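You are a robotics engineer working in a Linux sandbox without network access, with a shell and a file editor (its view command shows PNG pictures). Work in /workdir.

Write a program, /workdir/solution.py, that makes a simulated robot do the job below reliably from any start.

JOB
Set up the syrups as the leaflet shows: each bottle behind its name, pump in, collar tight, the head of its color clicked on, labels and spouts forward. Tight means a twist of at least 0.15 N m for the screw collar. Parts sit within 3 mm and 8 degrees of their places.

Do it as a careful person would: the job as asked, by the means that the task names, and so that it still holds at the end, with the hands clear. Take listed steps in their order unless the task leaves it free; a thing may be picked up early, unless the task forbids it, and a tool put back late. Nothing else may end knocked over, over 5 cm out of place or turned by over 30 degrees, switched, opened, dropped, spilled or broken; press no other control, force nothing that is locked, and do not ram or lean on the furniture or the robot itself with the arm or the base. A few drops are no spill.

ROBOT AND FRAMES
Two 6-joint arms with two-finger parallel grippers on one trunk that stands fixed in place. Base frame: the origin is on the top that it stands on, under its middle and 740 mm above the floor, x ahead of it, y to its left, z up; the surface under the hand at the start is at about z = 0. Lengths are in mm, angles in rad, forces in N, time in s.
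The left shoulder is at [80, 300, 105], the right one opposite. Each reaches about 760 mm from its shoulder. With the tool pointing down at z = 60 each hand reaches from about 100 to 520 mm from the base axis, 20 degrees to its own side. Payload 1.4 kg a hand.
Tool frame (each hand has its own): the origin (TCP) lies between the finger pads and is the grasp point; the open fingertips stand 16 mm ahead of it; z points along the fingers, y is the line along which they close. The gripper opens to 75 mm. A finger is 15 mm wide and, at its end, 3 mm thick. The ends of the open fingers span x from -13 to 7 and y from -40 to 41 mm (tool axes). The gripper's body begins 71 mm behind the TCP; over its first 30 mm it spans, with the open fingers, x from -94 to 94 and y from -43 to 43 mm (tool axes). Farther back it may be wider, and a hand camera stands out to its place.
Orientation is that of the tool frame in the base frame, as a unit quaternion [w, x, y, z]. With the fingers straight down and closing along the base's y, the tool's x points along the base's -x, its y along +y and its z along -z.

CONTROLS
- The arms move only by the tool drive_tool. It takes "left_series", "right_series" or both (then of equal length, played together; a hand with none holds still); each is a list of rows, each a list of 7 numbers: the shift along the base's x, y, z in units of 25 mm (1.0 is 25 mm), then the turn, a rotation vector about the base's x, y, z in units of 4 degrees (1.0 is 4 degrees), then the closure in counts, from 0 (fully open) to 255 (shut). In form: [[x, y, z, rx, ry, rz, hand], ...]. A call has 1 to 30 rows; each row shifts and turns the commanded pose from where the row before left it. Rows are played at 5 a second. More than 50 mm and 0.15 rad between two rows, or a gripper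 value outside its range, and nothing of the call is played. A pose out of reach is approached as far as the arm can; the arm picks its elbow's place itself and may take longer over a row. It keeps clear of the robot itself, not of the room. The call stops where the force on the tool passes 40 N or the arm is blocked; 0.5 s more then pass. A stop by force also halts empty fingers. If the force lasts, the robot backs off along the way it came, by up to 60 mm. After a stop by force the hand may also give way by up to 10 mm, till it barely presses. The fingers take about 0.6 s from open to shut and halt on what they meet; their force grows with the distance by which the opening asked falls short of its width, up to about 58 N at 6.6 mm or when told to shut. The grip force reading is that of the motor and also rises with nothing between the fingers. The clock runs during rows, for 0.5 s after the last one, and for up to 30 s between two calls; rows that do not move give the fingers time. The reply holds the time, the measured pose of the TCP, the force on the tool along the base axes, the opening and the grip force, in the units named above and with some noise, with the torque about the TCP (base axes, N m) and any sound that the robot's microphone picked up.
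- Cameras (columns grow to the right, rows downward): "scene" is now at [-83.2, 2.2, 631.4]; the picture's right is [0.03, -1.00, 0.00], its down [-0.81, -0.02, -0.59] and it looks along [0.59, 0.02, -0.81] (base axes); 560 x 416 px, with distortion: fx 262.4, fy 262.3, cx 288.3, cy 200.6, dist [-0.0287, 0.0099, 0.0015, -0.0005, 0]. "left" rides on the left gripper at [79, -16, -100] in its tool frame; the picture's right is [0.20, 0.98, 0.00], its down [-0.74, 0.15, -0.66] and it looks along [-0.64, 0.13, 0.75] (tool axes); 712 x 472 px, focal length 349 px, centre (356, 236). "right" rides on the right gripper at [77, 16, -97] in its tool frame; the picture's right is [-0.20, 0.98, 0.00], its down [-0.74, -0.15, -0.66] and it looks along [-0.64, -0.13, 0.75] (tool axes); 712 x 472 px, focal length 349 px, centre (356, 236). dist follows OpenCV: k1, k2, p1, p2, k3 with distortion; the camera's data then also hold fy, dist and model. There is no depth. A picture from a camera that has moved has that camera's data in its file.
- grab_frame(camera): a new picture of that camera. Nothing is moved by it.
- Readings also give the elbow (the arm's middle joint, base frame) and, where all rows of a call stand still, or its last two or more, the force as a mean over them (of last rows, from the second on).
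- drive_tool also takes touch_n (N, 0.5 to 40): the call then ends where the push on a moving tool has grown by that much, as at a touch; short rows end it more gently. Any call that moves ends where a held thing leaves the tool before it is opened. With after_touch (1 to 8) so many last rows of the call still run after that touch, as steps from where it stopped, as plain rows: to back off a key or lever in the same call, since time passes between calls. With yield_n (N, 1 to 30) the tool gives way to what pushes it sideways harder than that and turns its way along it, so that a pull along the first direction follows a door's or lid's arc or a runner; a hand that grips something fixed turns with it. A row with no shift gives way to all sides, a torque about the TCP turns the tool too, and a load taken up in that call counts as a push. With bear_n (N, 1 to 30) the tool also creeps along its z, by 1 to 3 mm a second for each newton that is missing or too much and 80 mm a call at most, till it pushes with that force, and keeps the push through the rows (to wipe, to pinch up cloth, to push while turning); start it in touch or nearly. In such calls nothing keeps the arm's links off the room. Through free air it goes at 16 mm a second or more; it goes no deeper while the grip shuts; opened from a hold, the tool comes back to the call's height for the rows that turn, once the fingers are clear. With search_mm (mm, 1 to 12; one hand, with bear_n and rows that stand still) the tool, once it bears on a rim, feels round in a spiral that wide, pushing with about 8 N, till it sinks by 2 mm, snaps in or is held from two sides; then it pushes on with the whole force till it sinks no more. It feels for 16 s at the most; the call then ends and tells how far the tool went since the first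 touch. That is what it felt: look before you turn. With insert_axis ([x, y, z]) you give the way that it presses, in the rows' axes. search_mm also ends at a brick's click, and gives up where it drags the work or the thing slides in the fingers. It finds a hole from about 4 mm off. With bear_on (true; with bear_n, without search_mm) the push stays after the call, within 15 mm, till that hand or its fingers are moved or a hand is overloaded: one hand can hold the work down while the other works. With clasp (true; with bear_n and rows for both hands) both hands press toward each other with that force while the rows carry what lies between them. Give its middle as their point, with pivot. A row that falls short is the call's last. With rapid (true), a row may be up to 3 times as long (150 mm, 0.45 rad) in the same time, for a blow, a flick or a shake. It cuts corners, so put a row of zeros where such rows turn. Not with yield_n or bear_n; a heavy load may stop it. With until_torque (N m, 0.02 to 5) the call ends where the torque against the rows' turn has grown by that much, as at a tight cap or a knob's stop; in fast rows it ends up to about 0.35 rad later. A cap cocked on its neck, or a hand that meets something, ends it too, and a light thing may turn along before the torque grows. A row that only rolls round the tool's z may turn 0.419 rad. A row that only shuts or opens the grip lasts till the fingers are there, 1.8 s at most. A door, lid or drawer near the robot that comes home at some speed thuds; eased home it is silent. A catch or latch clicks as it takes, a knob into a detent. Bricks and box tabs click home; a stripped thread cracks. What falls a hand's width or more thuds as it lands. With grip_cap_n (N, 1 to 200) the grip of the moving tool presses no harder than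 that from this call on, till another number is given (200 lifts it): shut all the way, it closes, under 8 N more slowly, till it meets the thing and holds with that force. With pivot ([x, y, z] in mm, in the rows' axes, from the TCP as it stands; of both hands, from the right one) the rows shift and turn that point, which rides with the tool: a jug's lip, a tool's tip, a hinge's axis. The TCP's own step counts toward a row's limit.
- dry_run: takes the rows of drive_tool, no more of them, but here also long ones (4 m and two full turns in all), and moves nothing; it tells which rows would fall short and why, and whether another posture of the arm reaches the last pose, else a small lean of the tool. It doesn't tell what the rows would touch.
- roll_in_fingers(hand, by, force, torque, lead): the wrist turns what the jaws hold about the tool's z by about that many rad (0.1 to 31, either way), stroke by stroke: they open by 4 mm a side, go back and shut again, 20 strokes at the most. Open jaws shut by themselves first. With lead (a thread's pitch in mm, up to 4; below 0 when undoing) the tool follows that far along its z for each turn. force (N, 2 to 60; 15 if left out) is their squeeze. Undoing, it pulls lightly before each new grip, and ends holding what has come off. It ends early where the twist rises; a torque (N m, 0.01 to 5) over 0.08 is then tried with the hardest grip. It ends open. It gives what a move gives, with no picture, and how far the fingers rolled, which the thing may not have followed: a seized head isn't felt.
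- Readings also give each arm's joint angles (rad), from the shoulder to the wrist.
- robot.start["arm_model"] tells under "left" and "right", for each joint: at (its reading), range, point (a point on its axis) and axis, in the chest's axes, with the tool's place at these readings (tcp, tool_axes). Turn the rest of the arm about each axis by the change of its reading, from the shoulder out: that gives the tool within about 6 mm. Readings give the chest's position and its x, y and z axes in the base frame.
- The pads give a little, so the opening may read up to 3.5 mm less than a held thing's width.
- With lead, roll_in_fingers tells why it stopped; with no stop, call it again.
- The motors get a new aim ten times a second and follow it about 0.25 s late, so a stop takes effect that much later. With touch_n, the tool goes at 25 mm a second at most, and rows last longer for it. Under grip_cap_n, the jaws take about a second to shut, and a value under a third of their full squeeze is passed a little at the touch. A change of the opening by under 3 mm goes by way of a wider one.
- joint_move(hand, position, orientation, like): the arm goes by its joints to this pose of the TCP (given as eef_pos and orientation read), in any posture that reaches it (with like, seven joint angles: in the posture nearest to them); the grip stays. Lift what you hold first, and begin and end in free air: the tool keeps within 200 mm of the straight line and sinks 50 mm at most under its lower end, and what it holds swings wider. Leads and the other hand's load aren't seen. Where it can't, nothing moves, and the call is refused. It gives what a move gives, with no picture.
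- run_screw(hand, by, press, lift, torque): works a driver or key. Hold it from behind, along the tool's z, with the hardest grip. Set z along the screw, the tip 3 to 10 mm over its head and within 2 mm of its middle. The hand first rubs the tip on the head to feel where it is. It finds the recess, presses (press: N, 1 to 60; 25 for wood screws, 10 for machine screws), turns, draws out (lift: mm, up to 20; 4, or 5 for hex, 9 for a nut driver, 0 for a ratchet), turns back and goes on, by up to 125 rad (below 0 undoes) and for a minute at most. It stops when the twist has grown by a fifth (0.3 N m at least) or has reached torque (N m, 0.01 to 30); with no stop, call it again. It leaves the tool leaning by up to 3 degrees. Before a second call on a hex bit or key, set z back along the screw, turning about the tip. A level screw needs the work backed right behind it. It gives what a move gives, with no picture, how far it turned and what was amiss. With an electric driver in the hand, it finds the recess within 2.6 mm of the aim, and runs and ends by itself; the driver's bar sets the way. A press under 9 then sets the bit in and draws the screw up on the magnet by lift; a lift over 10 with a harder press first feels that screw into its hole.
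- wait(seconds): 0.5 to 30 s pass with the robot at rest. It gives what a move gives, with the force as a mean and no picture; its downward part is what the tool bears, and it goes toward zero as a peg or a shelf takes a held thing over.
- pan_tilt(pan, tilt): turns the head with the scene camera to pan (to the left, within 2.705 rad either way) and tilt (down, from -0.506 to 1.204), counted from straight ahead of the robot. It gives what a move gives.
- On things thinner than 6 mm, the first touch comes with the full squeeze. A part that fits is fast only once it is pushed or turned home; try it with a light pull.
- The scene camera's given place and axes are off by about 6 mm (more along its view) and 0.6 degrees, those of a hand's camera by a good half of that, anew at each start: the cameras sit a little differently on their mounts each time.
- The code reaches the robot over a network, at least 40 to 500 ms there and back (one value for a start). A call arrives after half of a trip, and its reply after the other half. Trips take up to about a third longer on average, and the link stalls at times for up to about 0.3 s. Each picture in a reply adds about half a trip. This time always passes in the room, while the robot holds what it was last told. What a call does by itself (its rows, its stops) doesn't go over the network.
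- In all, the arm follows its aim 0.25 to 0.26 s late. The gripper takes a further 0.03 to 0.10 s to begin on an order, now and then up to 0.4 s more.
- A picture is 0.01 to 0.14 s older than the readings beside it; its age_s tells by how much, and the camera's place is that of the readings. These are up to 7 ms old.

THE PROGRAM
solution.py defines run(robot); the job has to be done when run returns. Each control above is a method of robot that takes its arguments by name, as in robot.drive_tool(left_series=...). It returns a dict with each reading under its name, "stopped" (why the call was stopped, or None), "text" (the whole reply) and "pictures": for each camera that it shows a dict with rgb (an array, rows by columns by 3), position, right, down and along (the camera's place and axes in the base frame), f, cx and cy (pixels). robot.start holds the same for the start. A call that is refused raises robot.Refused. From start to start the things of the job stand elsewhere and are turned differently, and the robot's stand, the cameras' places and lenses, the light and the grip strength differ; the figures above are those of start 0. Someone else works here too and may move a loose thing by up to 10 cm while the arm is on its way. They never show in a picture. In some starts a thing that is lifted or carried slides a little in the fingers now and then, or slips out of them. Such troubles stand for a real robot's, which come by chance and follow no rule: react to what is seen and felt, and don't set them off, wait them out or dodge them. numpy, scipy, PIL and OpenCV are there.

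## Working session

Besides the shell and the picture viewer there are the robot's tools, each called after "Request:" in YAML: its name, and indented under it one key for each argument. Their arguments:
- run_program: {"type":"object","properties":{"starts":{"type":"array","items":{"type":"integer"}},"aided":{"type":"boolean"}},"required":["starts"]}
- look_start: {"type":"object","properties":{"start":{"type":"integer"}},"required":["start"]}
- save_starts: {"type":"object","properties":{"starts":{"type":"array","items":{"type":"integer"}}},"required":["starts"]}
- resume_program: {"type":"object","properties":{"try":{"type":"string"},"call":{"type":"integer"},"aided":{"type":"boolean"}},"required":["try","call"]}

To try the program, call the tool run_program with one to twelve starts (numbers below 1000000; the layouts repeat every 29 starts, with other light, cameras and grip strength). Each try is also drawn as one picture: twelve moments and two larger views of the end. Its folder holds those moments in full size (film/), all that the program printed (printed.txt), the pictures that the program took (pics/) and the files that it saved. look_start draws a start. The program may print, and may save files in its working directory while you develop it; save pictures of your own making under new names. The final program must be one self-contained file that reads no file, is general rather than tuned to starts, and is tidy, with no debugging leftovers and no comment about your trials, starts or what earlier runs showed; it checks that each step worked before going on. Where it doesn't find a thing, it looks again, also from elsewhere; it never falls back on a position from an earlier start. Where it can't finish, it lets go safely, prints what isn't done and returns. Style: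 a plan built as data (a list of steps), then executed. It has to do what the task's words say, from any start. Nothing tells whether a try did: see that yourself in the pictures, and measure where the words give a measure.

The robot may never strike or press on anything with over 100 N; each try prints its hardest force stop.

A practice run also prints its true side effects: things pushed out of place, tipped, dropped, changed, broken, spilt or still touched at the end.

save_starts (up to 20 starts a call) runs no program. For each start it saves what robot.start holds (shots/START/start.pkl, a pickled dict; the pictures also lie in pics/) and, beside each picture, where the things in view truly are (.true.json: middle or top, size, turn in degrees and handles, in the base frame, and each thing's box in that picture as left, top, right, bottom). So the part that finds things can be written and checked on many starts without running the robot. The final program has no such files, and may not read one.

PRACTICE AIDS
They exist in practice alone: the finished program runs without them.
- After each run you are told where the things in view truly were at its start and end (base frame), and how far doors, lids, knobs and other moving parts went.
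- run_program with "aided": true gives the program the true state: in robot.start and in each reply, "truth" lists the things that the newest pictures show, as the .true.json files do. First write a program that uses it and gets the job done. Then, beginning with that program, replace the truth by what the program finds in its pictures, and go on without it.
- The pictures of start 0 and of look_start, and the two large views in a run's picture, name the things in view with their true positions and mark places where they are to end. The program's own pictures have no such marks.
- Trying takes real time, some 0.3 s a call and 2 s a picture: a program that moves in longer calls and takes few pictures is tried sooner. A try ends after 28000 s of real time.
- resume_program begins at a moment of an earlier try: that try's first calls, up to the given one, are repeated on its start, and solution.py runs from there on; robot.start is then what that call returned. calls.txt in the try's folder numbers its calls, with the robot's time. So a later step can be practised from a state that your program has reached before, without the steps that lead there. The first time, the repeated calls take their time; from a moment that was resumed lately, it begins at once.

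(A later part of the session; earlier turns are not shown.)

```bash
cd /workdir && cat src/20_view.py src/40_calib.py
```

```text
# ---------------------------------------------------------------- pictures

HUES = {"lemon": 85, "raspberry": -8, "mint": 143, "lavender": -68}
LEAST_COLOUR = {"lemon": (0.55, 1.0), "raspberry": (0.5, 0.85),
                "mint": (0.42, 0.7), "lavender": (0.3, 0.55)}

# A finger's corners: x and z in the tool frame, y outward from its inner face.
FINGER_PIECES = (
    [(6, 0, 16), (-7, 0, 16), (6, 3, 16), (-13, 0, 7), (6, 0, -9), (-27, 0, -9), (6, 7, -9)],
    [(6, 0, -9), (-27, 1, -9), (6, 7, -9), (-75, 3, -62), (6, 3, -62), (6, 24, -50), (6, 25, -66)],
)
PALM_CORNERS = [(x, y, z) for x in (6, -88) for y in (-52, 52) for z in (-62, -90)]


class View:
    """A picture with the camera's pose, and what the camera's own hand hides in it."""

    def __init__(self, picture, camera, tool=None, opening=0.0):
        self.rgb = picture["rgb"]
        self.focal = vec(picture["f"], picture.get("fy", picture["f"]))
        self.centre = vec(picture["cx"], picture["cy"]) - 0.5
        self.radial = np.asarray(picture.get("dist", (0, 0)), float)[:2]
        self.camera, self.tool, self.opening = camera, tool, opening
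        self.arms = np.zeros((0, 4))    # spheres of the arms that may stand in the way
        self._maps = {}

    def _stretch(self, xy):
        r2 = np.minimum((xy ** 2).sum(-1, keepdims=True), 4.0)
        return 1 + self.radial[0] * r2 + self.radial[1] * r2 ** 2

    def project(self, points, camera=None):
        camera = camera or self.camera
        local = (points - camera.p) @ camera.R
        xy = local[..., :2] / np.maximum(local[..., 2:], 1e-2)
        return xy * self._stretch(xy) * self.focal + self.centre

    def rays(self, pixels):
        seen = xy = (np.asarray(pixels, float) - self.centre) / self.focal
        for _ in range(4):
            xy = seen / self._stretch(xy)
        return unit(np.concatenate([xy, np.ones_like(xy[..., :1])], -1) @ self.camera.R.T)

    def at_height(self, pixels, z):
        rays = self.rays(pixels)
        return self.camera.p + rays * (z - self.camera.p[2]) / np.minimum(rays[..., 2:], -1e-3)

    def silhouette(self, pieces):
        """A mask of convex pieces, each given by its corners in the base frame."""
        mask = np.zeros(self.rgb.shape[:2], np.uint8)
        for corners in pieces:
            if ((corners - self.camera.p) @ self.camera.R[:, 2]).min() > 5:
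                pixels = np.clip(self.project(corners), -5000, 5000).round().astype(np.int32)
                cv2.fillConvexPoly(mask, cv2.convexHull(pixels), 1)
        return mask

    def map(self, name):
        if name not in self._maps:
            self._maps[name] = self._make_map(name).astype(np.float32)
        return self._maps[name]

    def _make_map(self, name):
        if name == "smooth":
            return cv2.GaussianBlur(self.rgb.astype(np.float32), (0, 0), 0.7)
        if name == "grey":
            return self.map("smooth").mean(2)
        if name == "chroma":
            log = np.log(self.map("smooth") + 4)
            return np.dstack([log[..., 0] - log[..., 1] - 0.19, log[..., 1] - log[..., 2] - 0.22])
        if name == "open":
            if self.tool is None:
                return np.ones(self.rgb.shape[:2])
            pieces = [(np.array(piece) + (0, self.opening / 2, 0)) * (1, side, 1)
                      for piece in FINGER_PIECES for side in (1, -1)] + [PALM_CORNERS]
            hand = self.silhouette([self.tool(piece) for piece in pieces])
            return 1 - cv2.dilate(hand, np.ones((5, 5), np.uint8))
        if name == "dark":
            value = self.map("smooth").max(2)
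            return ramp(value / np.percentile(value[::4, ::4], 90), 0.55, 0.3)
        if name == "colour":
            return np.max([self.map(flavour) for flavour in HUES], 0)
        chroma = self.map("chroma")
        off = np.abs(wrap(np.arctan2(chroma[..., 1], chroma[..., 0]) - HUES[name] * DEG))
        return ramp(norm(chroma), *LEAST_COLOUR[name]) * ramp(off, 32 * DEG, 20 * DEG)

    def sample(self, name, pixels):
        pixels = np.asarray(pixels, np.float32)
        flat = np.clip(pixels.reshape(-1, 2), -10, 5000)
        grid = np.resize(flat, (len(flat) // 1000 + 1, 1000, 2))
        values = cv2.remap(self.map(name), grid, None, cv2.INTER_LINEAR)
        values = values.reshape((-1,) + values.shape[2:])[:len(flat)]
        return values.reshape(pixels.shape[:-1] + values.shape[1:])

    def shows(self, pixels):
        """Which pixels lie inside the picture and are not hidden by the hand."""
        size = self.rgb.shape[1::-1]
        inside = ((pixels > 2) & (pixels < np.array(size) - 3)).all(-1)
        return inside & (self.sample("open", pixels) > 0.5)


# ------------------------------------------------------------ edge fitting

@dataclass
class Edge:
    """Points along an expected edge, with its direction and the way out of the surface.

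    look names the map in which the inner side stands out, or is "any" or "ridge".
    With " on syrup" after it, the outer side may have much the same colour."""
    points: np.ndarray
    along: np.ndarray
    outward: np.ndarray
    look: str


def line_edge(start, end, outward, look, count=8):
    start, end = vec(*start), vec(*end)
    steps = (np.arange(count)[:, None] + 0.5) / count
    return Edge(start + steps * (end - start), np.tile(unit(end - start), (count, 1)),
                np.tile(vec(*outward), (count, 1)), look)


def arc_edge(radius, z, first, last, look, outward=None, count=14):
    """An arc about the z axis; the way out is away from the axis unless it is given."""
    angles = first + (np.arange(count) + 0.5) / count * (last - first)
    radial = np.stack([np.cos(angles), np.sin(angles), 0 * angles], 1)
    out = radial if outward is None else np.tile(outward, (count, 1))
    return Edge(radius * radial + z * UP, radial[:, [1, 0, 2]] * (-1, 1, 1), out, look)


def facing(eye, radius):
    """The range of angles over which a cylinder about the z axis faces the eye."""
    half = np.arccos(min(radius / max(np.hypot(eye[0], eye[1]), 1e-6), 0.99))
    return bearing(eye) - half, bearing(eye) + half


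def side_edges(eye, radius, low, high, look, count=8, top_radius=None):
    return [line_edge(radius * toward(a) + low * UP, (top_radius or radius) * toward(a) + high * UP,
                      toward(a), look, count) for a in facing(eye, radius)]


def end_edge(eye, radius, z, sign, look, count=14):
    """The outline of a cylinder's top (sign 1) or bottom (sign -1)."""
    first, last = facing(eye, radius)
    if (eye[2] - z) * sign > 0:
        first, last = last, first + 2 * np.pi
    return arc_edge(radius, z, first, last, look, sign * UP, count)


def placed(edges, pose):
    return [Edge(pose(e.points), e.along @ pose.R.T, e.outward @ pose.R.T, e.look) for e in edges]


def joined_shape(things, frame):
    """One rigid shape of several things, in a given frame."""
    parts = [(thing.shape, frame.inverse() @ thing.pose) for thing in things]
    return lambda eye: [e for shape, pose in parts for e in placed(shape(pose.inverse()(eye)), pose)]


def shape_pixels(view, shape, pose, camera=None):
    eye = pose.inverse()((camera or view.camera).p)
    return view.project(pose(np.vstack([e.points for e in shape(eye)])), camera)


def drawn_edges(view, shape, pose):
    """A shape's edge points, their pixels, the way out across the edge in the picture, their looks."""
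    edges = shape(pose.inverse()(view.camera.p))
    points, along, outward = (np.vstack([getattr(e, k) for e in edges])
                              for k in ("points", "along", "outward"))
    pixels, ahead, outside = view.project(pose([points, points + 0.1 * along, points + 0.1 * unit(outward)]))
    across = unit(ahead - pixels)[:, ::-1] * (1, -1)
    across *= np.where((across * (outside - pixels)).sum(1) < 0, -1, 1)[:, None]
    return pose(points), pixels, across, np.concatenate([[e.look] * len(e.points) for e in edges])


def match_edges(view, shape, pose, reach, hidden=None):
    """Search across each expected edge point for the picture's edge.

    Gives the pixels found, the directions searched, how clear each find is (0 to 1),
    and which points were in sight."""
    points, pixels, across, looks = drawn_edges(view, shape, pose)
    offsets = np.arange(-reach - 3, reach + 3.1, 0.5)
    track = pixels[:, None] + offsets[:, None] * across[:, None]
    colour = view.sample("smooth", track)
    shown = view.shows(track)

    def ahead(values, steps):
        return np.roll(values, -steps, 1)

    change = norm(ahead(colour, 1) - ahead(colour, -1))
    gate = np.ones_like(change)
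    for look in set(looks) - {"any"}:
        rows = looks == look
        if look == "ridge":
            grey = colour[rows].mean(2)
            change[rows] = np.maximum(2 * grey - ahead(grey, 4) - ahead(grey, -4), 0)
            gate[rows] = ramp(grey - np.maximum(ahead(grey, 5), ahead(grey, -5)), 0, 4)
        else:
            like = view.sample(look.split()[0], track[rows])
            gate[rows] = ahead(like, -5) * (1 - (0.5 if "syrup" in look else 0.85) * ahead(like, 5))
    clear = gate * change / np.sqrt(colour.mean(2) + 20) * ahead(shown, 3) * ahead(shown, -3)
    peak = (change >= ahead(change, 1)) & (change > ahead(change, -1)) & (abs(offsets) <= reach)
    score = np.sqrt(clear) * peak * np.exp(-0.7 * (offsets / reach) ** 2)
    rows, best = np.arange(len(points)), np.clip(score.argmax(1), 1, len(offsets) - 2)
    before, at, after = (change[rows, best + k] for k in (-1, 0, 1))
    fine = np.clip(0.25 * (after - before) / np.maximum(2 * at - before - after, 1e-6), -0.3, 0.3)
    in_sight = shown[:, len(offsets) // 2]
    if hidden is not None:
        in_sight = in_sight & ~hidden(view, points)
    weight = ramp(clear[rows, best], 0.15, 0.7) * peak[rows, best] * in_sight
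    return pixels + (offsets[best] + fine)[:, None] * across, across, weight, in_sight


@dataclass
class Fit:
    pose: Pose
    support: float      # the share of the edge points in sight that met an edge
    worth: float        # their number, each weighed by how clearly and closely it did


def fit_shape(shape, guess, spread, views, reaches=(12, 8, 5, 3, 2), hidden=None, frame=None):
    """Move a shape from its guessed pose until its edges lie on those in the views.

    spread: how far the guess may be off along the frame's axes (mm) and about them (degrees).
    Blur may swell or shrink an outline, so that is fitted as well."""
    spread = vec(*spread) * vec(1, 1, 1, DEG, DEG, DEG)
    free = np.eye(6)[spread > 0] * spread
    frame = frame or Pose(guess.p)
    inner = frame.inverse() @ guess

    def pose(x):
        return frame @ Pose(np.zeros(3)).nudged(x[:-1] @ free) @ inner

    def misses(x):
        pixels = np.vstack([shape_pixels(v, shape, pose(x)) for v in views])
        return ((pixels - found) * across).sum(1) + 0.6 * x[-1]

    x = np.zeros(len(free) + 1)
    for reach in reaches:
        found, across, weight, in_sight = (np.concatenate(part) for part in zip(
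            *[match_edges(v, shape, pose(x), reach, hidden) for v in views]))
        miss = misses(x)
        slope = np.array([(misses(x + 1e-3 * e) - miss) / 1e-3 for e in np.eye(len(x))]).T
        for scale in np.geomspace(reach, max(0.15 * reach, 0.6), 5):
            w = weight / (1 + (miss / scale) ** 2) ** 2
            step = -np.linalg.solve(slope.T * w @ slope + np.eye(len(x)), slope.T @ (w * miss) + x)
            x, miss = x + step, miss + slope @ step
    met = int(((abs(miss) < 1.5) & (weight > 0.1)).sum())
    return Fit(pose(x), met / max(in_sight.sum(), 1), (weight / (1 + miss ** 2)).sum())


def edge_evidence(view, shape, pose, slack, hidden, shifts=np.zeros((1, 3))):
    """For each shift of a shape: how many of its points have an edge within slack mm,
    and how many are in sight, as shares of all its points."""
    points, _, across, looks = drawn_edges(view, shape, pose)
    keep = np.flatnonzero(looks != "ridge")
    keep = keep[::len(keep) // 24] if len(shifts) > 1 else keep
    points, looks = points[keep], looks[keep]
    width = np.maximum(slack * view.focal[0] / norm(points - view.camera.p), 2.0)
    step = (across[keep] * width[:, None])[:, None]
    pixels = view.project(points[:, None] + shifts)
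    seen = view.shows(pixels - step) & view.shows(pixels + step)
    if seen.any():
        seen &= ~(hidden(view, points.mean(0) + shifts) if len(shifts) > 1 else hidden(view, points)[:, None])
    evidence = np.zeros(seen.shape)
    for look in set(looks[seen.any(1)]):
        at, out = pixels[looks == look], step[looks == look]
        if look == "any":
            along = out[..., ::-1] * (1, -1)
            inner, outer, before, after = view.sample("smooth", [at - out, at + out, at - along, at + along])
            contrast = (norm(outer - inner) - 1.5 * norm(after - before)) / np.sqrt(inner.mean(2) + 20)
            evidence[looks == look] = ramp(contrast, 0.3, 1.5)
        else:
            inner, outer = view.sample(look.split()[0], [at - out, at + out])
            evidence[looks == look] = np.maximum(inner - outer * (0.2 if "syrup" in look else 1), 0)
    return (evidence * seen).mean(0), seen.mean(0)


# ------------------------------------------------------------- calibration

# How far an arm may be off: joint zeros, its base's place, and its camera on the hand.
ARM_SPREAD = np.concatenate([vec(1.5, 1.5, 1.5, 4, 4, 4) * DEG, [10, 10, 10], vec(.3, .3, .01) * DEG,
                             [5, 5, 5], vec(.4, .4, .4) * DEG])
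VIEW_SLACK = vec(0.3, 0.3, 0.3, 0.06 * DEG, 0.06 * DEG, 0.06 * DEG)


def read_pose(reply, hand):
    w, x, y, z = reply[hand + "_orientation"]
    return Pose(vec(*reply[hand + "_eef_pos"]), Rotation.from_quat([x, y, z, w]).as_matrix())


def read_camera(picture):
    axes = np.array([picture["right"], picture["down"], picture["along"]]).T
    return Pose(vec(*picture["position"]), Rotation.from_matrix(axes).as_matrix())


class ArmModel:
    """Relates the motors' angles to where the fingers and the camera truly are."""

    def __init__(self, start, hand):
        self.hand = hand
        joints = np.array(start["arm_model"][hand]["point"])
        self.base = vec(joints[0, 0], joints[0, 1], joints[1, 2] + round(start["chest position"][2]))
        self.given_mount = read_pose(start, hand).inverse() @ read_camera(start["pictures"][hand])
        self.errors = np.zeros(18)
        self.load = 0.0

    def foot(self, errors=None):
        return Pose(self.base).nudged((self.errors if errors is None else errors)[6:12])

    def mount(self, errors=None):
        return self.given_mount.nudged((self.errors if errors is None else errors)[12:])

    def posture(self, q, errors=None):
        """The true pose of the tool and the true places of the joints."""
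        errors = self.errors if errors is None else errors
        tool, points, _ = chain(np.zeros(3), q + errors[:6] + sag(self.base, q, self.load))
        foot = self.foot(errors)
        return foot @ tool, foot(points)

    def tool(self, q, errors=None):
        return self.posture(q, errors)[0]

    def camera(self, q, errors=None):
        return self.tool(q, errors) @ self.mount(errors)

    def motors_for(self, pose):
        q = solve_joints(np.zeros(3), self.foot().inverse() @ pose)
        if q is None:
            return None
        q = q - self.errors[:6]
        return q - sag(self.base, q - sag(self.base, q, self.load), self.load)

    def view(self, picture, opening):
        q = solve_joints(self.base, read_camera(picture) @ self.given_mount.inverse())
        view = View(picture, self.camera(q), self.tool(q), opening)
        view.model, view.q = self, q
        return view

    def fit_mount(self, views):
        """Place the camera on the hand by the outline of the open fingers."""
        first = views[0]
        picture = dict(rgb=np.mean([v.rgb for v in views], 0), f=first.focal[0],
                       cx=first.centre[0] + 0.5, cy=first.centre[1] + 0.5)
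        mean, shape = View(picture, self.given_mount), finger_shape(first.opening)
        fits = [fit_shape(shape, Pose(self.given_mount.R @ shift), (5, 5, 5, .3, .3, .3), [mean])
                for shift in itertools.product((-4, 0, 4), (-4, 0, 4), (-10, 0, 10))]
        best = max(fits, key=lambda fit: match_edges(mean, shape, fit.pose, 1)[2].sum())
        self.errors[12:] = self.given_mount.gap_to(best.pose.inverse() @ self.given_mount)
        return best.support > 0.85


def find_tracks(views):
    """Points seen in three or more views: their places, and (view, point, pixel) of each sighting."""
    sift = cv2.SIFT_create(1500, contrastThreshold=0.015, enable_precise_upscale=True)
    pixels, looks = [], []
    for view in views:
        mask = cv2.erode(view.map("open").astype(np.uint8), np.ones((21, 21), np.uint8))
        keys, described = sift.detectAndCompute(cv2.cvtColor(view.rgb, cv2.COLOR_RGB2GRAY), mask)
        pixels.append(np.array([k.pt for k in keys]))
        looks.append(unit(np.sqrt(described)) if len(keys) > 20 else None)
    parent = {}

    def root(node):
        while parent.setdefault(node, node) != node:
            node = parent[node]
        return node

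    for i, j in itertools.combinations([k for k, d in enumerate(looks) if d is not None], 2):
        apart = 2 - 2 * looks[i] @ looks[j].T
        nearest, two = apart.argmin(1), np.partition(apart, 1, axis=1)
        mine = np.flatnonzero((two[:, 0] < 0.6 * two[:, 1])
                              & (apart.argmin(0)[nearest] == np.arange(len(nearest))))
        if len(mine) < 15:
            continue
        a, b = ((pixels[k][m] - views[k].centre) / views[k].focal
                for k, m in ((i, mine), (j, nearest[mine])))
        agree = cv2.findEssentialMat(a, b, np.eye(3), cv2.RANSAC, 0.99, 0.003, 100)[1]
        if agree is not None and agree.sum() >= 15:
            for m in mine[agree.ravel() > 0]:
                parent[root((i, m))] = root((j, nearest[m]))
    groups = {}
    for node in list(parent):
        groups.setdefault(root(node), []).append(node)
    points, sightings = [], []
    for group in groups.values():
        if len(group) < 3 or len({i for i, _ in group}) < len(group):
            continue
        rays = np.array([views[i].rays(pixels[i][m]) for i, m in group])
        eyes = np.array([views[i].camera.p for i, _ in group])
        across = np.eye(3) - rays[:, :, None] * rays[:, None]
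        if np.linalg.eigvalsh(across.sum(0))[0] < 0.03:
            continue
        point = np.linalg.solve(across.sum(0), np.einsum("nij,nj->i", across, eyes))
        depth = ((point - eyes) * rays).sum(1)
        if 60 < depth.min() < 1000 and (depth > 0.97 * norm(point - eyes)).all():
            sightings += [(i, len(points), *pixels[i][m]) for i, m in group]
            points.append(point)
    return np.reshape(points, (-1, 3)), np.reshape(sightings, (-1, 4))


def pixel_slopes(view, points):
    """How the points' pixels change with their place (n, 2, 3) and with the camera (n, 2, 6)."""
    reach = points - view.camera.p
    local = reach @ view.camera.R
    flat = np.concatenate([np.tile(np.eye(2), (len(points), 1, 1)),
                           -(local[:, :2] / local[:, 2:])[:, :, None]], 2)
    by_place = flat * (view.focal[0] / local[:, 2])[:, None, None] @ view.camera.R.T
    return by_place, np.concatenate([-by_place, np.cross(by_place, reach[:, None])], 2)


class Calibration:
    """Adjusts both arm models until all their pictures agree with each other and with the table."""

    def __init__(self, models, views):
        self.models, self.views = models, views
        self.spreads = []
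        for model in models:
            placed = model.fit_mount([v for v in views if v.model is model])
            self.spreads.append(ARM_SPREAD * np.repeat([1, 0.1 if placed else 1, 0.5], [12, 3, 3]))
        self.expected = [model.errors.copy() for model in models]
        for view in views:
            view.camera, view.tool = view.model.camera(view.q), view.model.tool(view.q)
        self.points, self.sightings = find_tracks(views)
        if len(self.points) < 60:
            raise Failure("too little texture in view to calibrate the arms")
        for scale in np.geomspace(25, 0.7, 12):
            self.step(scale, [], 0)

    def anchor(self, things):
        """Tie the models to the table by things that are known to stand on it."""
        drop = np.median([thing.pose.p[2] for thing in things]) * UP
        self.points -= drop
        for model in self.models:
            model.errors[6:9] -= drop
        for view in self.views:
            view.camera = view.camera.shifted(-drop)
        for thing in things:
            thing.pose = thing.pose.shifted(-thing.pose.p[2] * UP)
        for reach in (10, 8, 6, 4, 3, 2, 2):
            self.step(0.7, things, reach)

    def step(self, scale, things, reach):
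        """One Gauss-Newton step over the cameras, the arm errors, the things and the points."""
        arms_at = 6 * len(self.views)
        things_at = arms_at + 18 * len(self.models)
        size = things_at + 3 * len(things)
        normal, pull = 1e-3 * np.eye(size), np.zeros(size)
        point_normal = np.tile(1e-3 * np.eye(3), (len(self.points), 1, 1))
        point_pull = np.zeros((len(self.points), 3))
        coupling = np.zeros((len(self.points), 3, size))

        def add(columns, slope, miss, weight):
            normal[np.ix_(columns, columns)] += slope.T * weight @ slope
            pull[columns] -= slope.T @ (weight * miss)

        for i, view in enumerate(self.views):
            own = np.arange(6 * i, 6 * i + 6)
            seen = self.sightings[self.sightings[:, 0] == i]
            which = seen[:, 1].astype(int)
            miss = view.project(self.points[which]) - seen[:, 2:]
            weight = 4 / (1 + (norm(miss) / scale) ** 2)
            by_place, by_camera = pixel_slopes(view, self.points[which])
            add(own, by_camera.reshape(-1, 6), miss.ravel(), np.repeat(weight, 2))
            weighted = by_place.transpose(0, 2, 1) * weight[:, None, None]
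            point_normal[which] += weighted @ by_place
            point_pull[which] -= np.einsum("nij,nj->ni", weighted, miss)
            coupling[which, :, 6 * i:6 * i + 6] = weighted @ by_camera

            model = view.model
            told = model.camera(view.q)
            by_errors = np.array([told.gap_to(model.camera(view.q, model.errors + e))
                                  for e in 1e-4 * np.eye(18)]).T / 1e-4
            miss = told.gap_to(view.camera)
            trust = 1 / (1 + norm(miss / VIEW_SLACK) ** 2 / (25 * scale ** 2 + 12))
            add(np.r_[own, arms_at + 18 * self.models.index(model) + np.arange(18)],
                np.hstack([np.eye(6), -by_errors]), miss, trust / VIEW_SLACK ** 2)

            for k, thing in enumerate(things):
                found, across, weight, _ = match_edges(view, thing.shape, thing.pose, reach)
                eye = thing.pose.inverse()(view.camera.p)
                points = thing.pose(np.vstack([e.points for e in thing.shape(eye)]))
                use = weight > 0
                miss = ((view.project(points) - found) * across).sum(1)[use]
                by_place, by_camera = (np.einsum("ni,nij->nj", across[use], s)
                                       for s in pixel_slopes(view, points[use]))
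                by_turn = (by_place * np.cross(UP, points[use] - thing.pose.p)).sum(1)
                add(np.r_[own, things_at + 3 * k + np.arange(3)],
                    np.column_stack([by_camera, by_place[:, :2], by_turn * thing.has_corners]), miss,
                    0.5 * weight[use] / (1 + (miss / (0.4 * reach)) ** 2) ** 2)
        for k, model in enumerate(self.models):
            add(arms_at + 18 * k + np.arange(18), np.eye(18), model.errors - self.expected[k],
                self.spreads[k] ** -2.0)
        inverse = np.linalg.inv(point_normal)
        solved = (inverse @ coupling).reshape(-1, size)
        change = np.linalg.solve(normal - coupling.reshape(-1, size).T @ solved,
                                 pull - solved.T @ point_pull.ravel())
        self.points += np.einsum("nij,nj->ni", inverse, point_pull - coupling @ change)
        for k, model in enumerate(self.models):
            model.errors += change[arms_at + 18 * k:][:18]
        for i, view in enumerate(self.views):
            view.camera = view.camera.nudged(change[6 * i:][:6])
            view.tool = view.camera @ view.model.mount().inverse()
        for k, thing in enumerate(things):
            x, y, turn = change[things_at + 3 * k:][:3]
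            thing.pose = thing.pose.nudged(vec(x, y, 0, 0, 0, turn))

    def misfit(self):
        """The typical distance between a camera as seen and as the arm model gives it."""
        return np.median([norm(v.model.camera(v.q).p - v.camera.p) for v in self.views])
```

```bash
cd /workdir && cat dev/mk.py dev/full.py dev/spy.py dev/mock.py dev/ed.py dev/replay.py dev/o.sh dev/moves.py; nproc; free -g; ls runs | tail -30
```

```text
import sys,glob,pickle,base64,zlib
src=''.join(open(f).read() for f in sorted(glob.glob('/workdir/src/*.py')))
if sys.argv[1:]!=['final']:
    src+='\n'+open('/workdir/dev/spy.py').read()+open('/workdir/dev/full.py').read()
    if len(sys.argv)>2:
        exec(open('/workdir/dev/tools.py').read())
        S=[r for n,k,r in load(sys.argv[1]) if n=='state' and r['call']==int(sys.argv[2])][-1]
        src+='RESUME=%r\nSTEPS=%s\n'%(base64.b64encode(zlib.compress(pickle.dumps(S))),sys.argv[3] if len(sys.argv)>3 else 99)
open('/workdir/solution.py','w').write(src)
import base64,zlib
RESUME=None
def P_(p): return (p.p,p.R)
def dump_state(w,plan):
    T=w.things
    return dict(call=SPY.n,start={k:v for k,v in START.items() if k not in('truth','pictures')},pics={c:dict(p,rgb=None) for c,p in START['pictures'].items()},
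      arms=[dict(errors=a.model.errors.copy(),load=a.model.load,closure=a.closure,order=P_(a.order),aimed=a.aimed,drag=a.drag) for a in w.arms],
      things=[dict({k:v for k,v in t.__dict__.items() if k not in('shape','host','local')},local=P_(t.local),host=None if t.host is None else (T+w.arms).index(t.host)) for t in T],
      cam=P_(w.head_camera_error),unseen=[(P_(b.pose),b.half) for b in w.unseen],plan=[(s.stage,s.flavour,s.tries) for s in plan])
def load_state(S,robot):
    st=dict(S['start'],pictures={c:dict(p,rgb=np.zeros((472,712,3),np.uint8)) for c,p in S['pics'].items()});robot.start=st
    w=World(robot)
    for a,d in zip(w.arms,S['arms']):
        a.model.errors=d['errors'].copy();a.model.load=d['load'];a.closure=d['closure'];a.order=Pose(*d['order']);a.aimed=d['aimed'];a.drag=d['drag']
        w.open_views[a]=a.model.view(st['pictures'][a.hand],75)
    for d in S['things']:
        k,f=d['kind'],d['flavour'];sh=globals()[k+'_shape']
        t=Thing(k,sh(f) if f else sh(d['names']) if k=='rack' else sh,f);t.__dict__.update(d);t.local=Pose(*d['local']);w.things.append(t)
    for t in w.things: t.host=None if t.host is None else (w.things+w.arms)[t.host]
    w.head_camera_error=Pose(*S['cam']);w.unseen=[Block(Pose(*p),h) for p,h in S['unseen']]
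    steps={(s.stage,s.flavour):s for s in make_plan()};plan=[]
    for a,b,c in S['plan']: steps[a,b].tries=c;plan.append(steps[a,b])
    return w,plan,st
def desc(p): return '%s h%.0f t%.0f'%(p.p.round(),wrap(bearing(p.R[:,1])-np.pi/2)/DEG,np.arccos(-p.R[2,2])/DEG)
def G_(a,b): g=a.gap_to(b);return '%s %s'%(g[:3].round(1),(g[3:]/DEG).round(1))
MID={'bottle':(0,0,77.5),'pump':(0,0,85),'collar':(0,0,10),'head':(-14,0,12)}
def true_(t,pose=None):
    pose=pose or t.pose
    if t.kind not in MID: return ''
    c=pose(MID[t.kind]);C=[u for r in SPY.truths[-2:] for u in r if u['name'].endswith(t.kind)]
    if not C: return ''
    u=min(C,key=lambda u:norm(c-u['centre']))
    return '[err %s tilt %.1f/%.1f yaw %.0f/%.0f]'%((c-u['centre']).round(1),pose.lean/DEG,u.get('tilt',0),pose.yaw/DEG,wrap((u['yaw']+90)*DEG)/DEG)
def instrument():
    g=globals()
    def hook(owner,name):
        def deco(f):
            old=g[name] if owner is None else getattr(owner,name)
            def new(*a,**k): return f(old,*a,**k)
            if owner is None: g[name]=new
            else: setattr(owner,name,new)
        return deco
    def say(*a): print('   ',SPY.n,*a)
    @hook(None,'confirm')
    def _(old,w,t,v):
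        b=t.pose;r=old(w,t,v);say('confirm',t,G_(b,r),true_(t,r));return r
    @hook(None,'close_on')
    def _(old,w,a,t,h,*x):
        say('close_on',t,a.hand,desc(t.pose@h));r=old(w,a,t,h,*x);say('closed',a.opening,G_(t.pose@h,a.pose));return r
    @hook(None,'measure_hold')
    def _(old,w,a,t,v):
        b=t.pose;r=old(w,a,t,v);say('hold',t,G_(b,t.pose),'pres',[np.round(presence(t.shape,t.pose,[x],w.solids([t])),2).tolist() for x in v],true_(t));return r
    @hook(None,'measure_site')
    def _(old,w,s,v):
        r=old(w,s,v);say('site',G_(s.pose,r),true_(s.host,s.host.pose.shifted(r.p-s.pose.p)));return r
    @hook(None,'lower')
    def _(old,a,t,goal):
        say('lower from',G_(goal,t.pose),a.hand,desc(a.pose));r=old(a,t,goal);say('lowered %.1f'%r,G_(goal,t.pose),'lag',G_(a.aim,a.pose),a.read('force'));return r
    @hook(None,'press_home')
    def _(old,a,t,goal,s):
        r=old(a,t,goal,s);say('pressed',r,G_(goal,t.pose),'lag',G_(a.aim,a.pose),a.read('force'));return r
    @hook(None,'swing')
    def _(old,a,*x,**k):
        r=old(a,*x,**k);say('swing',a.hand,desc(a.pose),'w',a.opening,'lag',G_(a.aim,a.pose),a.read('force'),a.read('ft_torque').tolist());return r
    @hook(None,'height_over_seat')
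    def _(old,w,p,v):
        r=old(w,p,v);say('over seat',p,round(r,1),true_(p));return r
    @hook(None,'plan_twist')
    def _(old,*x):
        r=old(*x);say('twist plan',r and (r[0].hand,desc(r[1]),round(r[2]/DEG),desc(r[3])));return r
    @hook(World,'find_front')
    def _(old,w,t,v):
        r=old(w,t,v)
        if t.kind in('head','bottle'): say('front',t,round(t.pose.yaw/DEG,1),'doubt',round(r/DEG),true_(t))
        return r
    @hook(World,'aim_camera')
    def _(old,w,a,marks,s,liked,*r):
        ok=old(w,a,marks,s,liked,*r);c=a.pose@a.model.mount();d=marks.mean(0)-c.p
        say('aim',a.hand,ok,'dist %.0f off %.0f elev %.0f'%(norm(d),abs(wrap(bearing(d)-np.array(liked))).min()/DEG,np.arcsin(-d[2]/norm(d))/DEG));return ok
    @hook(World,'survey')
    def _(old,w):
        r=old(w)
        for t in w.things: say(t,t.pose.p.round(1),round(t.pose.yaw/DEG,1),true_(t))
        return r
    @hook(None,'execute')
    def _(old,w,plan):
        for s in plan:
            def act(w,f,s=s,do=s.action):
                s.tries-=1;SPY.put(('state',{},dump_state(w,[s]+plan)));s.tries+=1
                print('>>',SPY.n,'t=%.0f cpu=%.0f'%(w.link.reading['clock'],time.process_time()),s.text);return do(w,f)
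            s.action=act
        return old(w,plan)
run0=run
def run(robot):
    global SPY,START,make_plan
    out=sys.stdout;sys.stdout=open("out.txt","w",buffering=1);np.set_printoptions(suppress=True,linewidth=200,precision=1)
    SPY=Spy(robot);START=robot.start;instrument()
    try:
        if RESUME:
            S=pickle.loads(zlib.decompress(base64.b64decode(RESUME)));w,plan,START=load_state(S,SPY);SPY.n=S['call'];w.link.call('wait',seconds=.5)
            w.survey=lambda:None;make_plan=lambda:plan[:STEPS];globals()['World']=lambda r:w
        run0(SPY)
    except Exception: traceback.print_exc(file=sys.stdout);traceback.print_exc(file=out)
    sys.stdout.flush();print(*[l for l in open('out.txt') if l.startswith(('Could','Not','All','The '))][:8],sep='',file=out)
import sys,pickle,time,traceback
def slim(r):
    r=dict(r)
    if r.get('pictures'): r['pictures']={c:dict(p,rgb=cv2.imencode('.png',p['rgb'])[1]) for c,p in r['pictures'].items()}
    return r
class Spy:
    def __init__(s,robot): s.r=robot;s.start=robot.start;s.Refused=robot.Refused;s.n=0;s.truths=[];s.f=open('log.pk','wb');s.put(('start',{},slim(robot.start)))
    def put(s,e): pickle.dump(e,s.f);s.f.flush()
    def __getattr__(s,n):
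        def f(**k):
            r=getattr(s.r,n)(**k);s.n+=1;s.put((n,k,slim(r)));s.last=r
            if n=='grab_frame' and r.get('truth'): s.truths=s.truths[-3:]+[r['truth']]
            extra=[l for l in r['text'].split('\n') if not l.startswith(('left_','right_','clock','chest','head pan'))and 'allow a turn' not in l]
            if extra and n!='grab_frame': print('   #',s.n,extra)
            return r
        return f
exec(open('/workdir/dev/tools.py').read());exec(open('/workdir/dev/lay.py').read())
import traceback
RK={**pickle.load(open('/workdir/tmp/rk0.pkl','rb')),**pickle.load(open('/workdir/tmp/rk1.pkl','rb'))}
class Fake:
    class Refused(Exception): pass
    def __init__(s,n):
        s.start=pickle.load(open(f'/workdir/shots/{n}/start.pkl','rb'));s.pose={h:read_pose(s.start,h) for h in('left','right')};s.w={h:75. for h in s.pose};s.t=0;s.calls=0;s.pics=0;s.rows=0
    def reply(s):
        r=dict(clock=s.t,text='',stopped=None)
        for h,p in s.pose.items():
            x,y,z,w=Rotation.from_matrix(p.R).as_quat();r[h+'_eef_pos']=p.p;r[h+'_orientation']=[w,x,y,z];r[h+'_gripper_width']=s.w[h];r[h+'_ft_torque']=[0,0,.1];r[h+'_force']=[0,0,0]
        return r
    def drive_tool(s,**k):
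        s.calls+=1
        for h in s.pose:
            for row in k.get(h+'_series',[]):
                d=np.array(row[:6])*ROW_UNITS
                if norm(d[:3])>50 or norm(d[3:])>.15: raise RuntimeError(f'row too long {d}')
                s.pose[h]=s.pose[h].nudged(d);s.w[h]=max(75*(1-row[6]/255),s.w[h]-20 if row[6]==255 and 'grip_cap_n' in k and row is k[h+'_series'][0] else s.w[h] if row[6]==255 else 0);s.t+=.2;s.rows+=1
        s.t+=.8
        return s.reply()
    def wait(s,seconds): s.t+=seconds;return s.reply()
def setup(world,n):
    T=layout(n)
    def add(kind,shape,p,yaw,fl=''):
        t=Thing(kind,shape,fl);t.pose=standing(p[0],p[1],0,yaw);world.things.append(t);return t
    rp,ry,lp,ly=RK[n]
    r=add('rack',rack_shape(FLAVOURS),rp,ry*DEG if abs(ry)>.5 else ry);r.names=FLAVOURS
    add('leaflet',leaflet_shape,lp,ly*DEG if abs(ly)>.5 else ly)
    P=[t for t in T if t['name']=='syrup pump'];st=add('stand',stand_shape,np.mean([t['centre'] for t in P],0),(P[0]['yaw']+90)*DEG)
    assert len(P)==4
    for h in range(4): t=Thing('pump',pump_shape);t.host=st;t.local=hole_pose(h);world.things.append(t)
    H=[t for t in T if 'head' in t['name']];assert len(H)==4
    for f,t in zip(FLAVOURS,H): y=(t['yaw']+90)*DEG;add('head',head_shape(f),t['centre']+14*toward(y),y,f)
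    for t in T:
        if 'collar' in t['name']: add('collar',collar_shape,t['centre'],0)
        for f in FLAVOURS:
            if f in t['name'] and 'head' not in t['name']: add('bottle',bottle_shape(f),t['centre'],(t['yaw']+90)*DEG,f)
    while len(world.every('collar'))<4:
        c=Thing('collar',collar_shape);c.pose=standing(250,-330);add('collar',collar_shape,free_spots(world,c)[0].pose.p,0)
    world.unseen=[box((world.the('leaflet').pose.p[0]+200,1200),(-900,900),(0,900))]
    for a in world.arms: world.open_views[a]=a.model.view(world.link.robot.start['pictures'][a.hand],75)
def mock(n,verbose=True):
    fake=Fake(n)
    def survey(w):
        for a in w.arms: fake.pose[a.hand]=w.high_pose(a,*REST)
        w.link.reading=fake.reply()
        for a in w.arms: a.take_reading_as_order()
        w.unseen=[];setup(w,n);fake.world=w
    def look(w,*a): fake.pics+=1
    World.survey=survey;World.look=World.overview=look;World.take_stock=lambda *a:[];World.find_front=lambda *a:0
    g=globals()
    def lower(arm,thing,goal): arm.line(goal@thing.local.inverse(),4);return 0
    def screw(arm,collar,first,stroke):
        swing(arm,first.swung(stroke,collar.pose.p),collar.pose.p);swing(arm,first,collar.pose.p)
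        print('      twist',arm.hand,'tilt %.0f'%(np.arccos(-first.R[2,2])/DEG),'from %.0f'%(wrap(bearing(first.R[:,1])-np.pi/2)/DEG),'stroke %.0f'%(stroke/DEG),'| hold',desc(fake.world.other(arm).pose))
    def desc(p): return '%s head %.0f tilt %.0f'%(p.p.round(),wrap(bearing(p.R[:,1])-np.pi/2)/DEG,np.arccos(-p.R[2,2])/DEG)
    if 'take0' not in g: g['take0']=take;g['let_go0']=let_go;g['aim0']=World.aim_camera
    def take_(w,a,t,h): print('      take',t,a.hand,desc(t.pose@h));take0(w,a,t,h)
    def let_go_(a,w): print('      leave',a.hand,desc(a.pose),'room %.0f'%(joint_room(a.q)/DEG));let_go0(a,w)
    def aim(w,a,marks,s,liked,*r):
        ok=aim0(w,a,marks,s,liked,*r);c=a.pose@a.model.mount();d=marks.mean(0)-c.p
        print('      aim',a.hand,ok,'dist %.0f off %.0f elev %.0f'%(norm(d),abs(wrap(bearing(d)-np.array(liked))).min()/DEG,np.arcsin(-d[2]/norm(d))/DEG));return ok
    World.aim_camera=aim
    g.update(confirm=lambda w,t,v:t.pose,measure_hold=lambda *a:None,measure_site=lambda w,s,v:s.pose,lower=lower,press_home=lambda *a:True,holds=lambda *a:True,height_over_seat=lambda *a:0,screw_down=screw,take=take_,let_go=let_go_,TRIES=2)
    t=time.time();run(fake);print('START',n,'clock %.0f'%fake.t,'calls',fake.calls,'pics',fake.pics,'cpu %.0f'%(time.time()-t))
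if __name__=='__main__':
    for n in map(int,sys.argv[1:]):
        try: mock(n)
        except Exception: traceback.print_exc(file=sys.stdout)
def sub(p,a,b,c=1):
    p=__import__('glob').glob('/workdir/src/%s*'%p)[0] if isinstance(p,int) else p
    s=open(p).read();assert s.count(a)>=1,(p,a);open(p,'w').write(s.replace(a,b) if c==0 else s.replace(a,b,c))
def span(p,a,b,new):
    p=__import__('glob').glob('/workdir/src/%s*'%p)[0] if isinstance(p,int) else p
    s=open(p).read();i=s.index(a);j=s.index(b,i) if b else len(s);open(p,'w').write(s[:i]+new+s[j:])
exec(open('/workdir/dev/tools.py').read());exec(open('/workdir/dev/full.py').read())
class Log:
    "calls numbered as in calls.txt"
    def __init__(s,run):
        L=load(run);s.start=L[0][2];s.states=[r for n,k,r in L if n=='state'];C=[e for e in L[1:] if e[0]!='state']
        first=[i for i,e in enumerate(L) if e[0]=='state'];s.off=s.states[0]['call']-(first[0]-1) if first else 0
        s.calls={i+1+s.off:e for i,e in enumerate(C)}
    def reading(s,n): return next(s.calls[i][2] for i in range(n,0,-1) if 'clock' in s.calls[i][2])
    def world(s,n,exact=False):
        S=[x for x in s.states if x['call']<=n][-1];r=Replay(s,S['call'] if exact else n)
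        w,plan,_=load_state(S,r);w.link.reading=s.reading(r.n);w.plan=plan;return w
    def view(s,w,n):
        w.link.robot.n=n-1;w.link.reading=s.reading(n);c=s.calls[n][1]['camera']
        v=w.overview() if c=='scene' else w.look(w.arms[c=='right']);v.truth=s.calls[n][2].get('truth');v.n=n;v.cam=c;return v
    def pics(s,a,b): return [n for n in range(a,b+1) if n in s.calls and s.calls[n][0]=='grab_frame']
    def show(s,a,b):
        w=s.world(a)
        for n in range(a,b+1):
            c,k,r=s.calls[n]
            if c!='drive_tool': print(n,c,k);continue
            h='left' if 'left_series' in k else 'right';rows=np.array(k[h+'_series']);w.link.reading=r;A=w.arms[h=='right']
            print(n,h[0],len(rows),(rows[:,:3].sum(0)*25).round(1),int(rows[-1,6]),'->',A.pose.p.round(1),desc(A.pose).split(']')[1],'w',A.opening,'F',A.read('force'),'q',(A.q/DEG).round(1),r['stopped'] or '',*re.findall('heard.*',r['text']))
class Replay:
    class Refused(Exception): pass
    def __init__(s,log,n): s.log=log;s.n=n;s.truths=[]
    def __getattr__(s,name):
        def f(**k):
            s.n+=1;c,kk,r=s.log.calls[s.n]
            if c!=name or k.get('camera')!=kk.get('camera'): raise RuntimeError(f'diverged at {s.n}: {name} vs {c}')
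            if c=='grab_frame' and r.get('truth'): s.truths=s.truths[-3:]+[r['truth']]
            return fat(r)
        return f
#!/bin/bash
# o.sh RUN FROM TO
awk -v a=$2 -v b=$3 '{n=($1==">>"||$1=="#")?$2:$1; if(n~/^[0-9]+$/)c=n; if(c>=a&&c<=b)print}' /workdir/runs/$1/out.txt | sed 's/  */ /g; s/\[ /[/g; s/ \]/]/g; s/\[-\?0\. -\?0\. -\?0\.\] //; s/\.\([] ]\)/\1/g; s/ tilt 0.0\/0.0//' | cut -c1-190
exec(open('/workdir/dev/replay.py').read())
def moves(run):
    L=Log(run);known=[]
    for n,(c,k,r) in [(0,('grab_frame',{},L.start))]+list(L.calls.items()):
        if c!='grab_frame': continue
        for t in r.get('truth') or []:
            low=t['centre'][2]<(30 if 'collar' in t['name'] or 'head' in t['name'] else 85 if 'bottle' in t['name'] else 100)
            if not low: continue
            m=[u for u in known if u['name']==t['name'] and norm(np.subtract(u['centre'],t['centre']))<3.5 and abs(u.get('tilt',0)-t.get('tilt',0))<10]
            if m: m[0]['last']=n;continue
            if n>63:
                u=min([u for u in known if u['name']==t['name']],key=lambda u:norm(np.subtract(u['centre'],t['centre'])),default=None)
                print(run,n,t['name'],t['centre'],'tilt',t.get('tilt'),'<-',u and (u['centre'],u['last']))
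            known.append(dict(t,last=n))
if __name__=='__main__':
    for r in sys.argv[1:]: moves(r.split('/')[-1])
2
               total        used        free      shared  buff/cache   available
Mem:               3           0           3           0           0           3
Swap:              0           0           0
002_start1
004_start0
005_start0
005_start13
005_start22
006_start0
007_start0
008_start0
009_start0
010_start0
011_start0
012_start0
013_start0
014_start0
015_start0
016_start0
017_start0
018_start3
019_start14
019_start20
019_start25
019_start28
020_start0
020_start14
020_start20
020_start3
```

```bash
cd /workdir && cat dev/tools.py dev/lay.py && mkdir -p tmp/mock && (for n in 4 13 19 23 26; do OMP_NUM_THREADS=1 python -u dev/mock.py $n > tmp/mock/$n.txt 2>&1; done &  for n in 12 15 21 24 27; do OMP_NUM_THREADS=1 python -u dev/mock.py $n > tmp/mock/$n.txt 2>&1; done; wait) ; grep -h -E "Could|START|Error" tmp/mock/*.txt
```

```text
import pickle,glob,sys,time,json
for f in sorted(glob.glob('/workdir/src/[1-9]*.py')): exec(compile(open(f).read(),f,'exec'))
np.set_printoptions(precision=2,suppress=True,linewidth=220)
def bright(v,g=1.5): return (255*np.clip(v.rgb*(g/255),0,1)**.8).astype(np.uint8)
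def overlay(v,items,S=1,crop=None,g=1.5,mask=False):
    im=bright(v,g)
    if mask: im[cv2.Canny((v.map('open')*255).astype(np.uint8),50,100)>0]=(255,0,0)
    im=cv2.resize(im,None,fx=S,fy=S,interpolation=cv2.INTER_CUBIC);P=[]
    for shape,pose in items:
        px=shape_pixels(v,shape,pose);P.append(px); f,a,w,s=match_edges(v,shape,pose,2)
        for p,ww,ss in zip(px,w,s):
            if abs(p).max()<3000: cv2.circle(im,tuple(((p+.5)*S*8-4).astype(int)),8 if S>1 else 5,(0,255,255) if ww>.1 else (255,0,255) if ss else (90,90,255),-1,cv2.LINE_AA,3)
    if crop:
        c=np.clip(np.median(np.vstack(P),0),crop,np.array(v.rgb.shape[1::-1])-crop); im=im[int((c[1]-crop[1])*S):int((c[1]+crop[1])*S),int((c[0]-crop[0])*S):int((c[0]+crop[0])*S)]
    return np.ascontiguousarray(im[::-1,::-1]) if v.tool is not None else im
def tile(rows,f='/workdir/tmp/a.png'):
    def pad(i,h,w): return np.pad(i,((0,h-i.shape[0]),(0,w-i.shape[1]),(0,0)))
    R=[np.hstack([pad(i,max(j.shape[0] for j in r),i.shape[1]+2) for i in r]) for r in rows if r]
    cv2.imwrite(f,np.vstack([pad(r,r.shape[0]+2,max(j.shape[1] for j in R)) for r in R])[...,::-1])
def fit_free(make,x0,sig,views,reaches=(8,5,3,2,2),hidden=None):
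    "make(x)->(shape,pose)"
    x0=np.array(x0,float);sig=np.array(sig,float);z=np.zeros(len(x0))
    for reach in reaches:
        found,across,weight,ins=(np.concatenate(p) for p in zip(*[match_edges(v,*make(x0+z*sig),reach,hidden) for v in views]))
        f=lambda z:((np.vstack([shape_pixels(v,*make(x0+z*sig)) for v in views])-found)*across).sum(1)
        r=f(z);J=np.array([(f(z+1e-3*e)-r)/1e-3 for e in np.eye(len(z))]).T
        for s in np.geomspace(reach,max(.15*reach,.6),5):
            w=weight/(1+(r/s)**2)**2;d=-np.linalg.solve(J.T*w@J+np.eye(len(z)),J.T@(w*r)+z);z=z+d;r=r+J@d
    print('  support %.2f'%(((abs(r)<1.5)&(weight>.1)).sum()/ins.sum()),'med %.2f'%np.median(abs(r[weight>.1])),end=' ')
    return x0+z*sig
def oldviews(run):
    g={};exec(open('/workdir/dev/cal0.py').read(),g)
    return [View(dict(rgb=v['rgb'],f=349.,cx=356,cy=236),Pose(v['p'],v['R']),Pose(v['tp'],v['tR']),v['r'][v['h']+'_gripper_width']) for v in g['calviews'](run)]
def cal0():
    L,E,P=pickle.load(open('/workdir/tmp/cal0.pkl','rb'))
    V=[]
    for d in L:
        v=View(dict(rgb=d['rgb'],f=349.,cx=356,cy=236),Pose(*d['cam']),Pose(*d['tool']),d['w']);v.h=d['h'];V.append(v)
    return V,E,P
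def load(run):
    d=sorted(glob.glob(f'/workdir/runs/{run}'))or sorted(glob.glob(f'/workdir/runs/{run}*'))
    f=open(d[-1]+'/log.pk','rb');L=[]
    while True:
        try: L.append(pickle.load(f))
        except EOFError: return L
def fat(r):
    r=dict(r)
    if r.get('pictures'): r['pictures']={c:dict(p,rgb=cv2.imdecode(p['rgb'],1)) for c,p in r['pictures'].items()}
    return r
def alltruth(L):
    T=[]
    for n,k,r in L[::-1]:
        for t in (r.get('truth')or[]):
            if not any(u['name']==t['name'] and np.allclose(u['centre'],t['centre'],atol=2) for u in T): T.append(t)
    return T
def survey(run):
    L=load(run);st=fat(L[0][2]);M={h:ArmModel(st,h) for h in('left','right')};V=[];S=[]
    for n,k,r in L:
        if 'clock' in r: last=r
        if n=='grab_frame':
            c=k['camera'];p=fat(r)['pictures'][c]
            if c=='scene': S.append(p)
            else: V.append(M[c].view(p,last[c+'_gripper_width']))
    return M,V,S,alltruth(L)
import json,glob,numpy as np
def layout(s):
    T=[]
    for c in('scene','left','right'):
        for t in json.load(open(f'/workdir/shots/{s}/pics/000_{c}.true.json'))['things']:
            if not any(u['name']==t['name'] and np.allclose(u['centre'],t['centre'],atol=2) for u in T): T.append(t)
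    return T
Still running in the background as job /tmp/bash_jobs.1000/dafe04939f62 (pid 4965).
```

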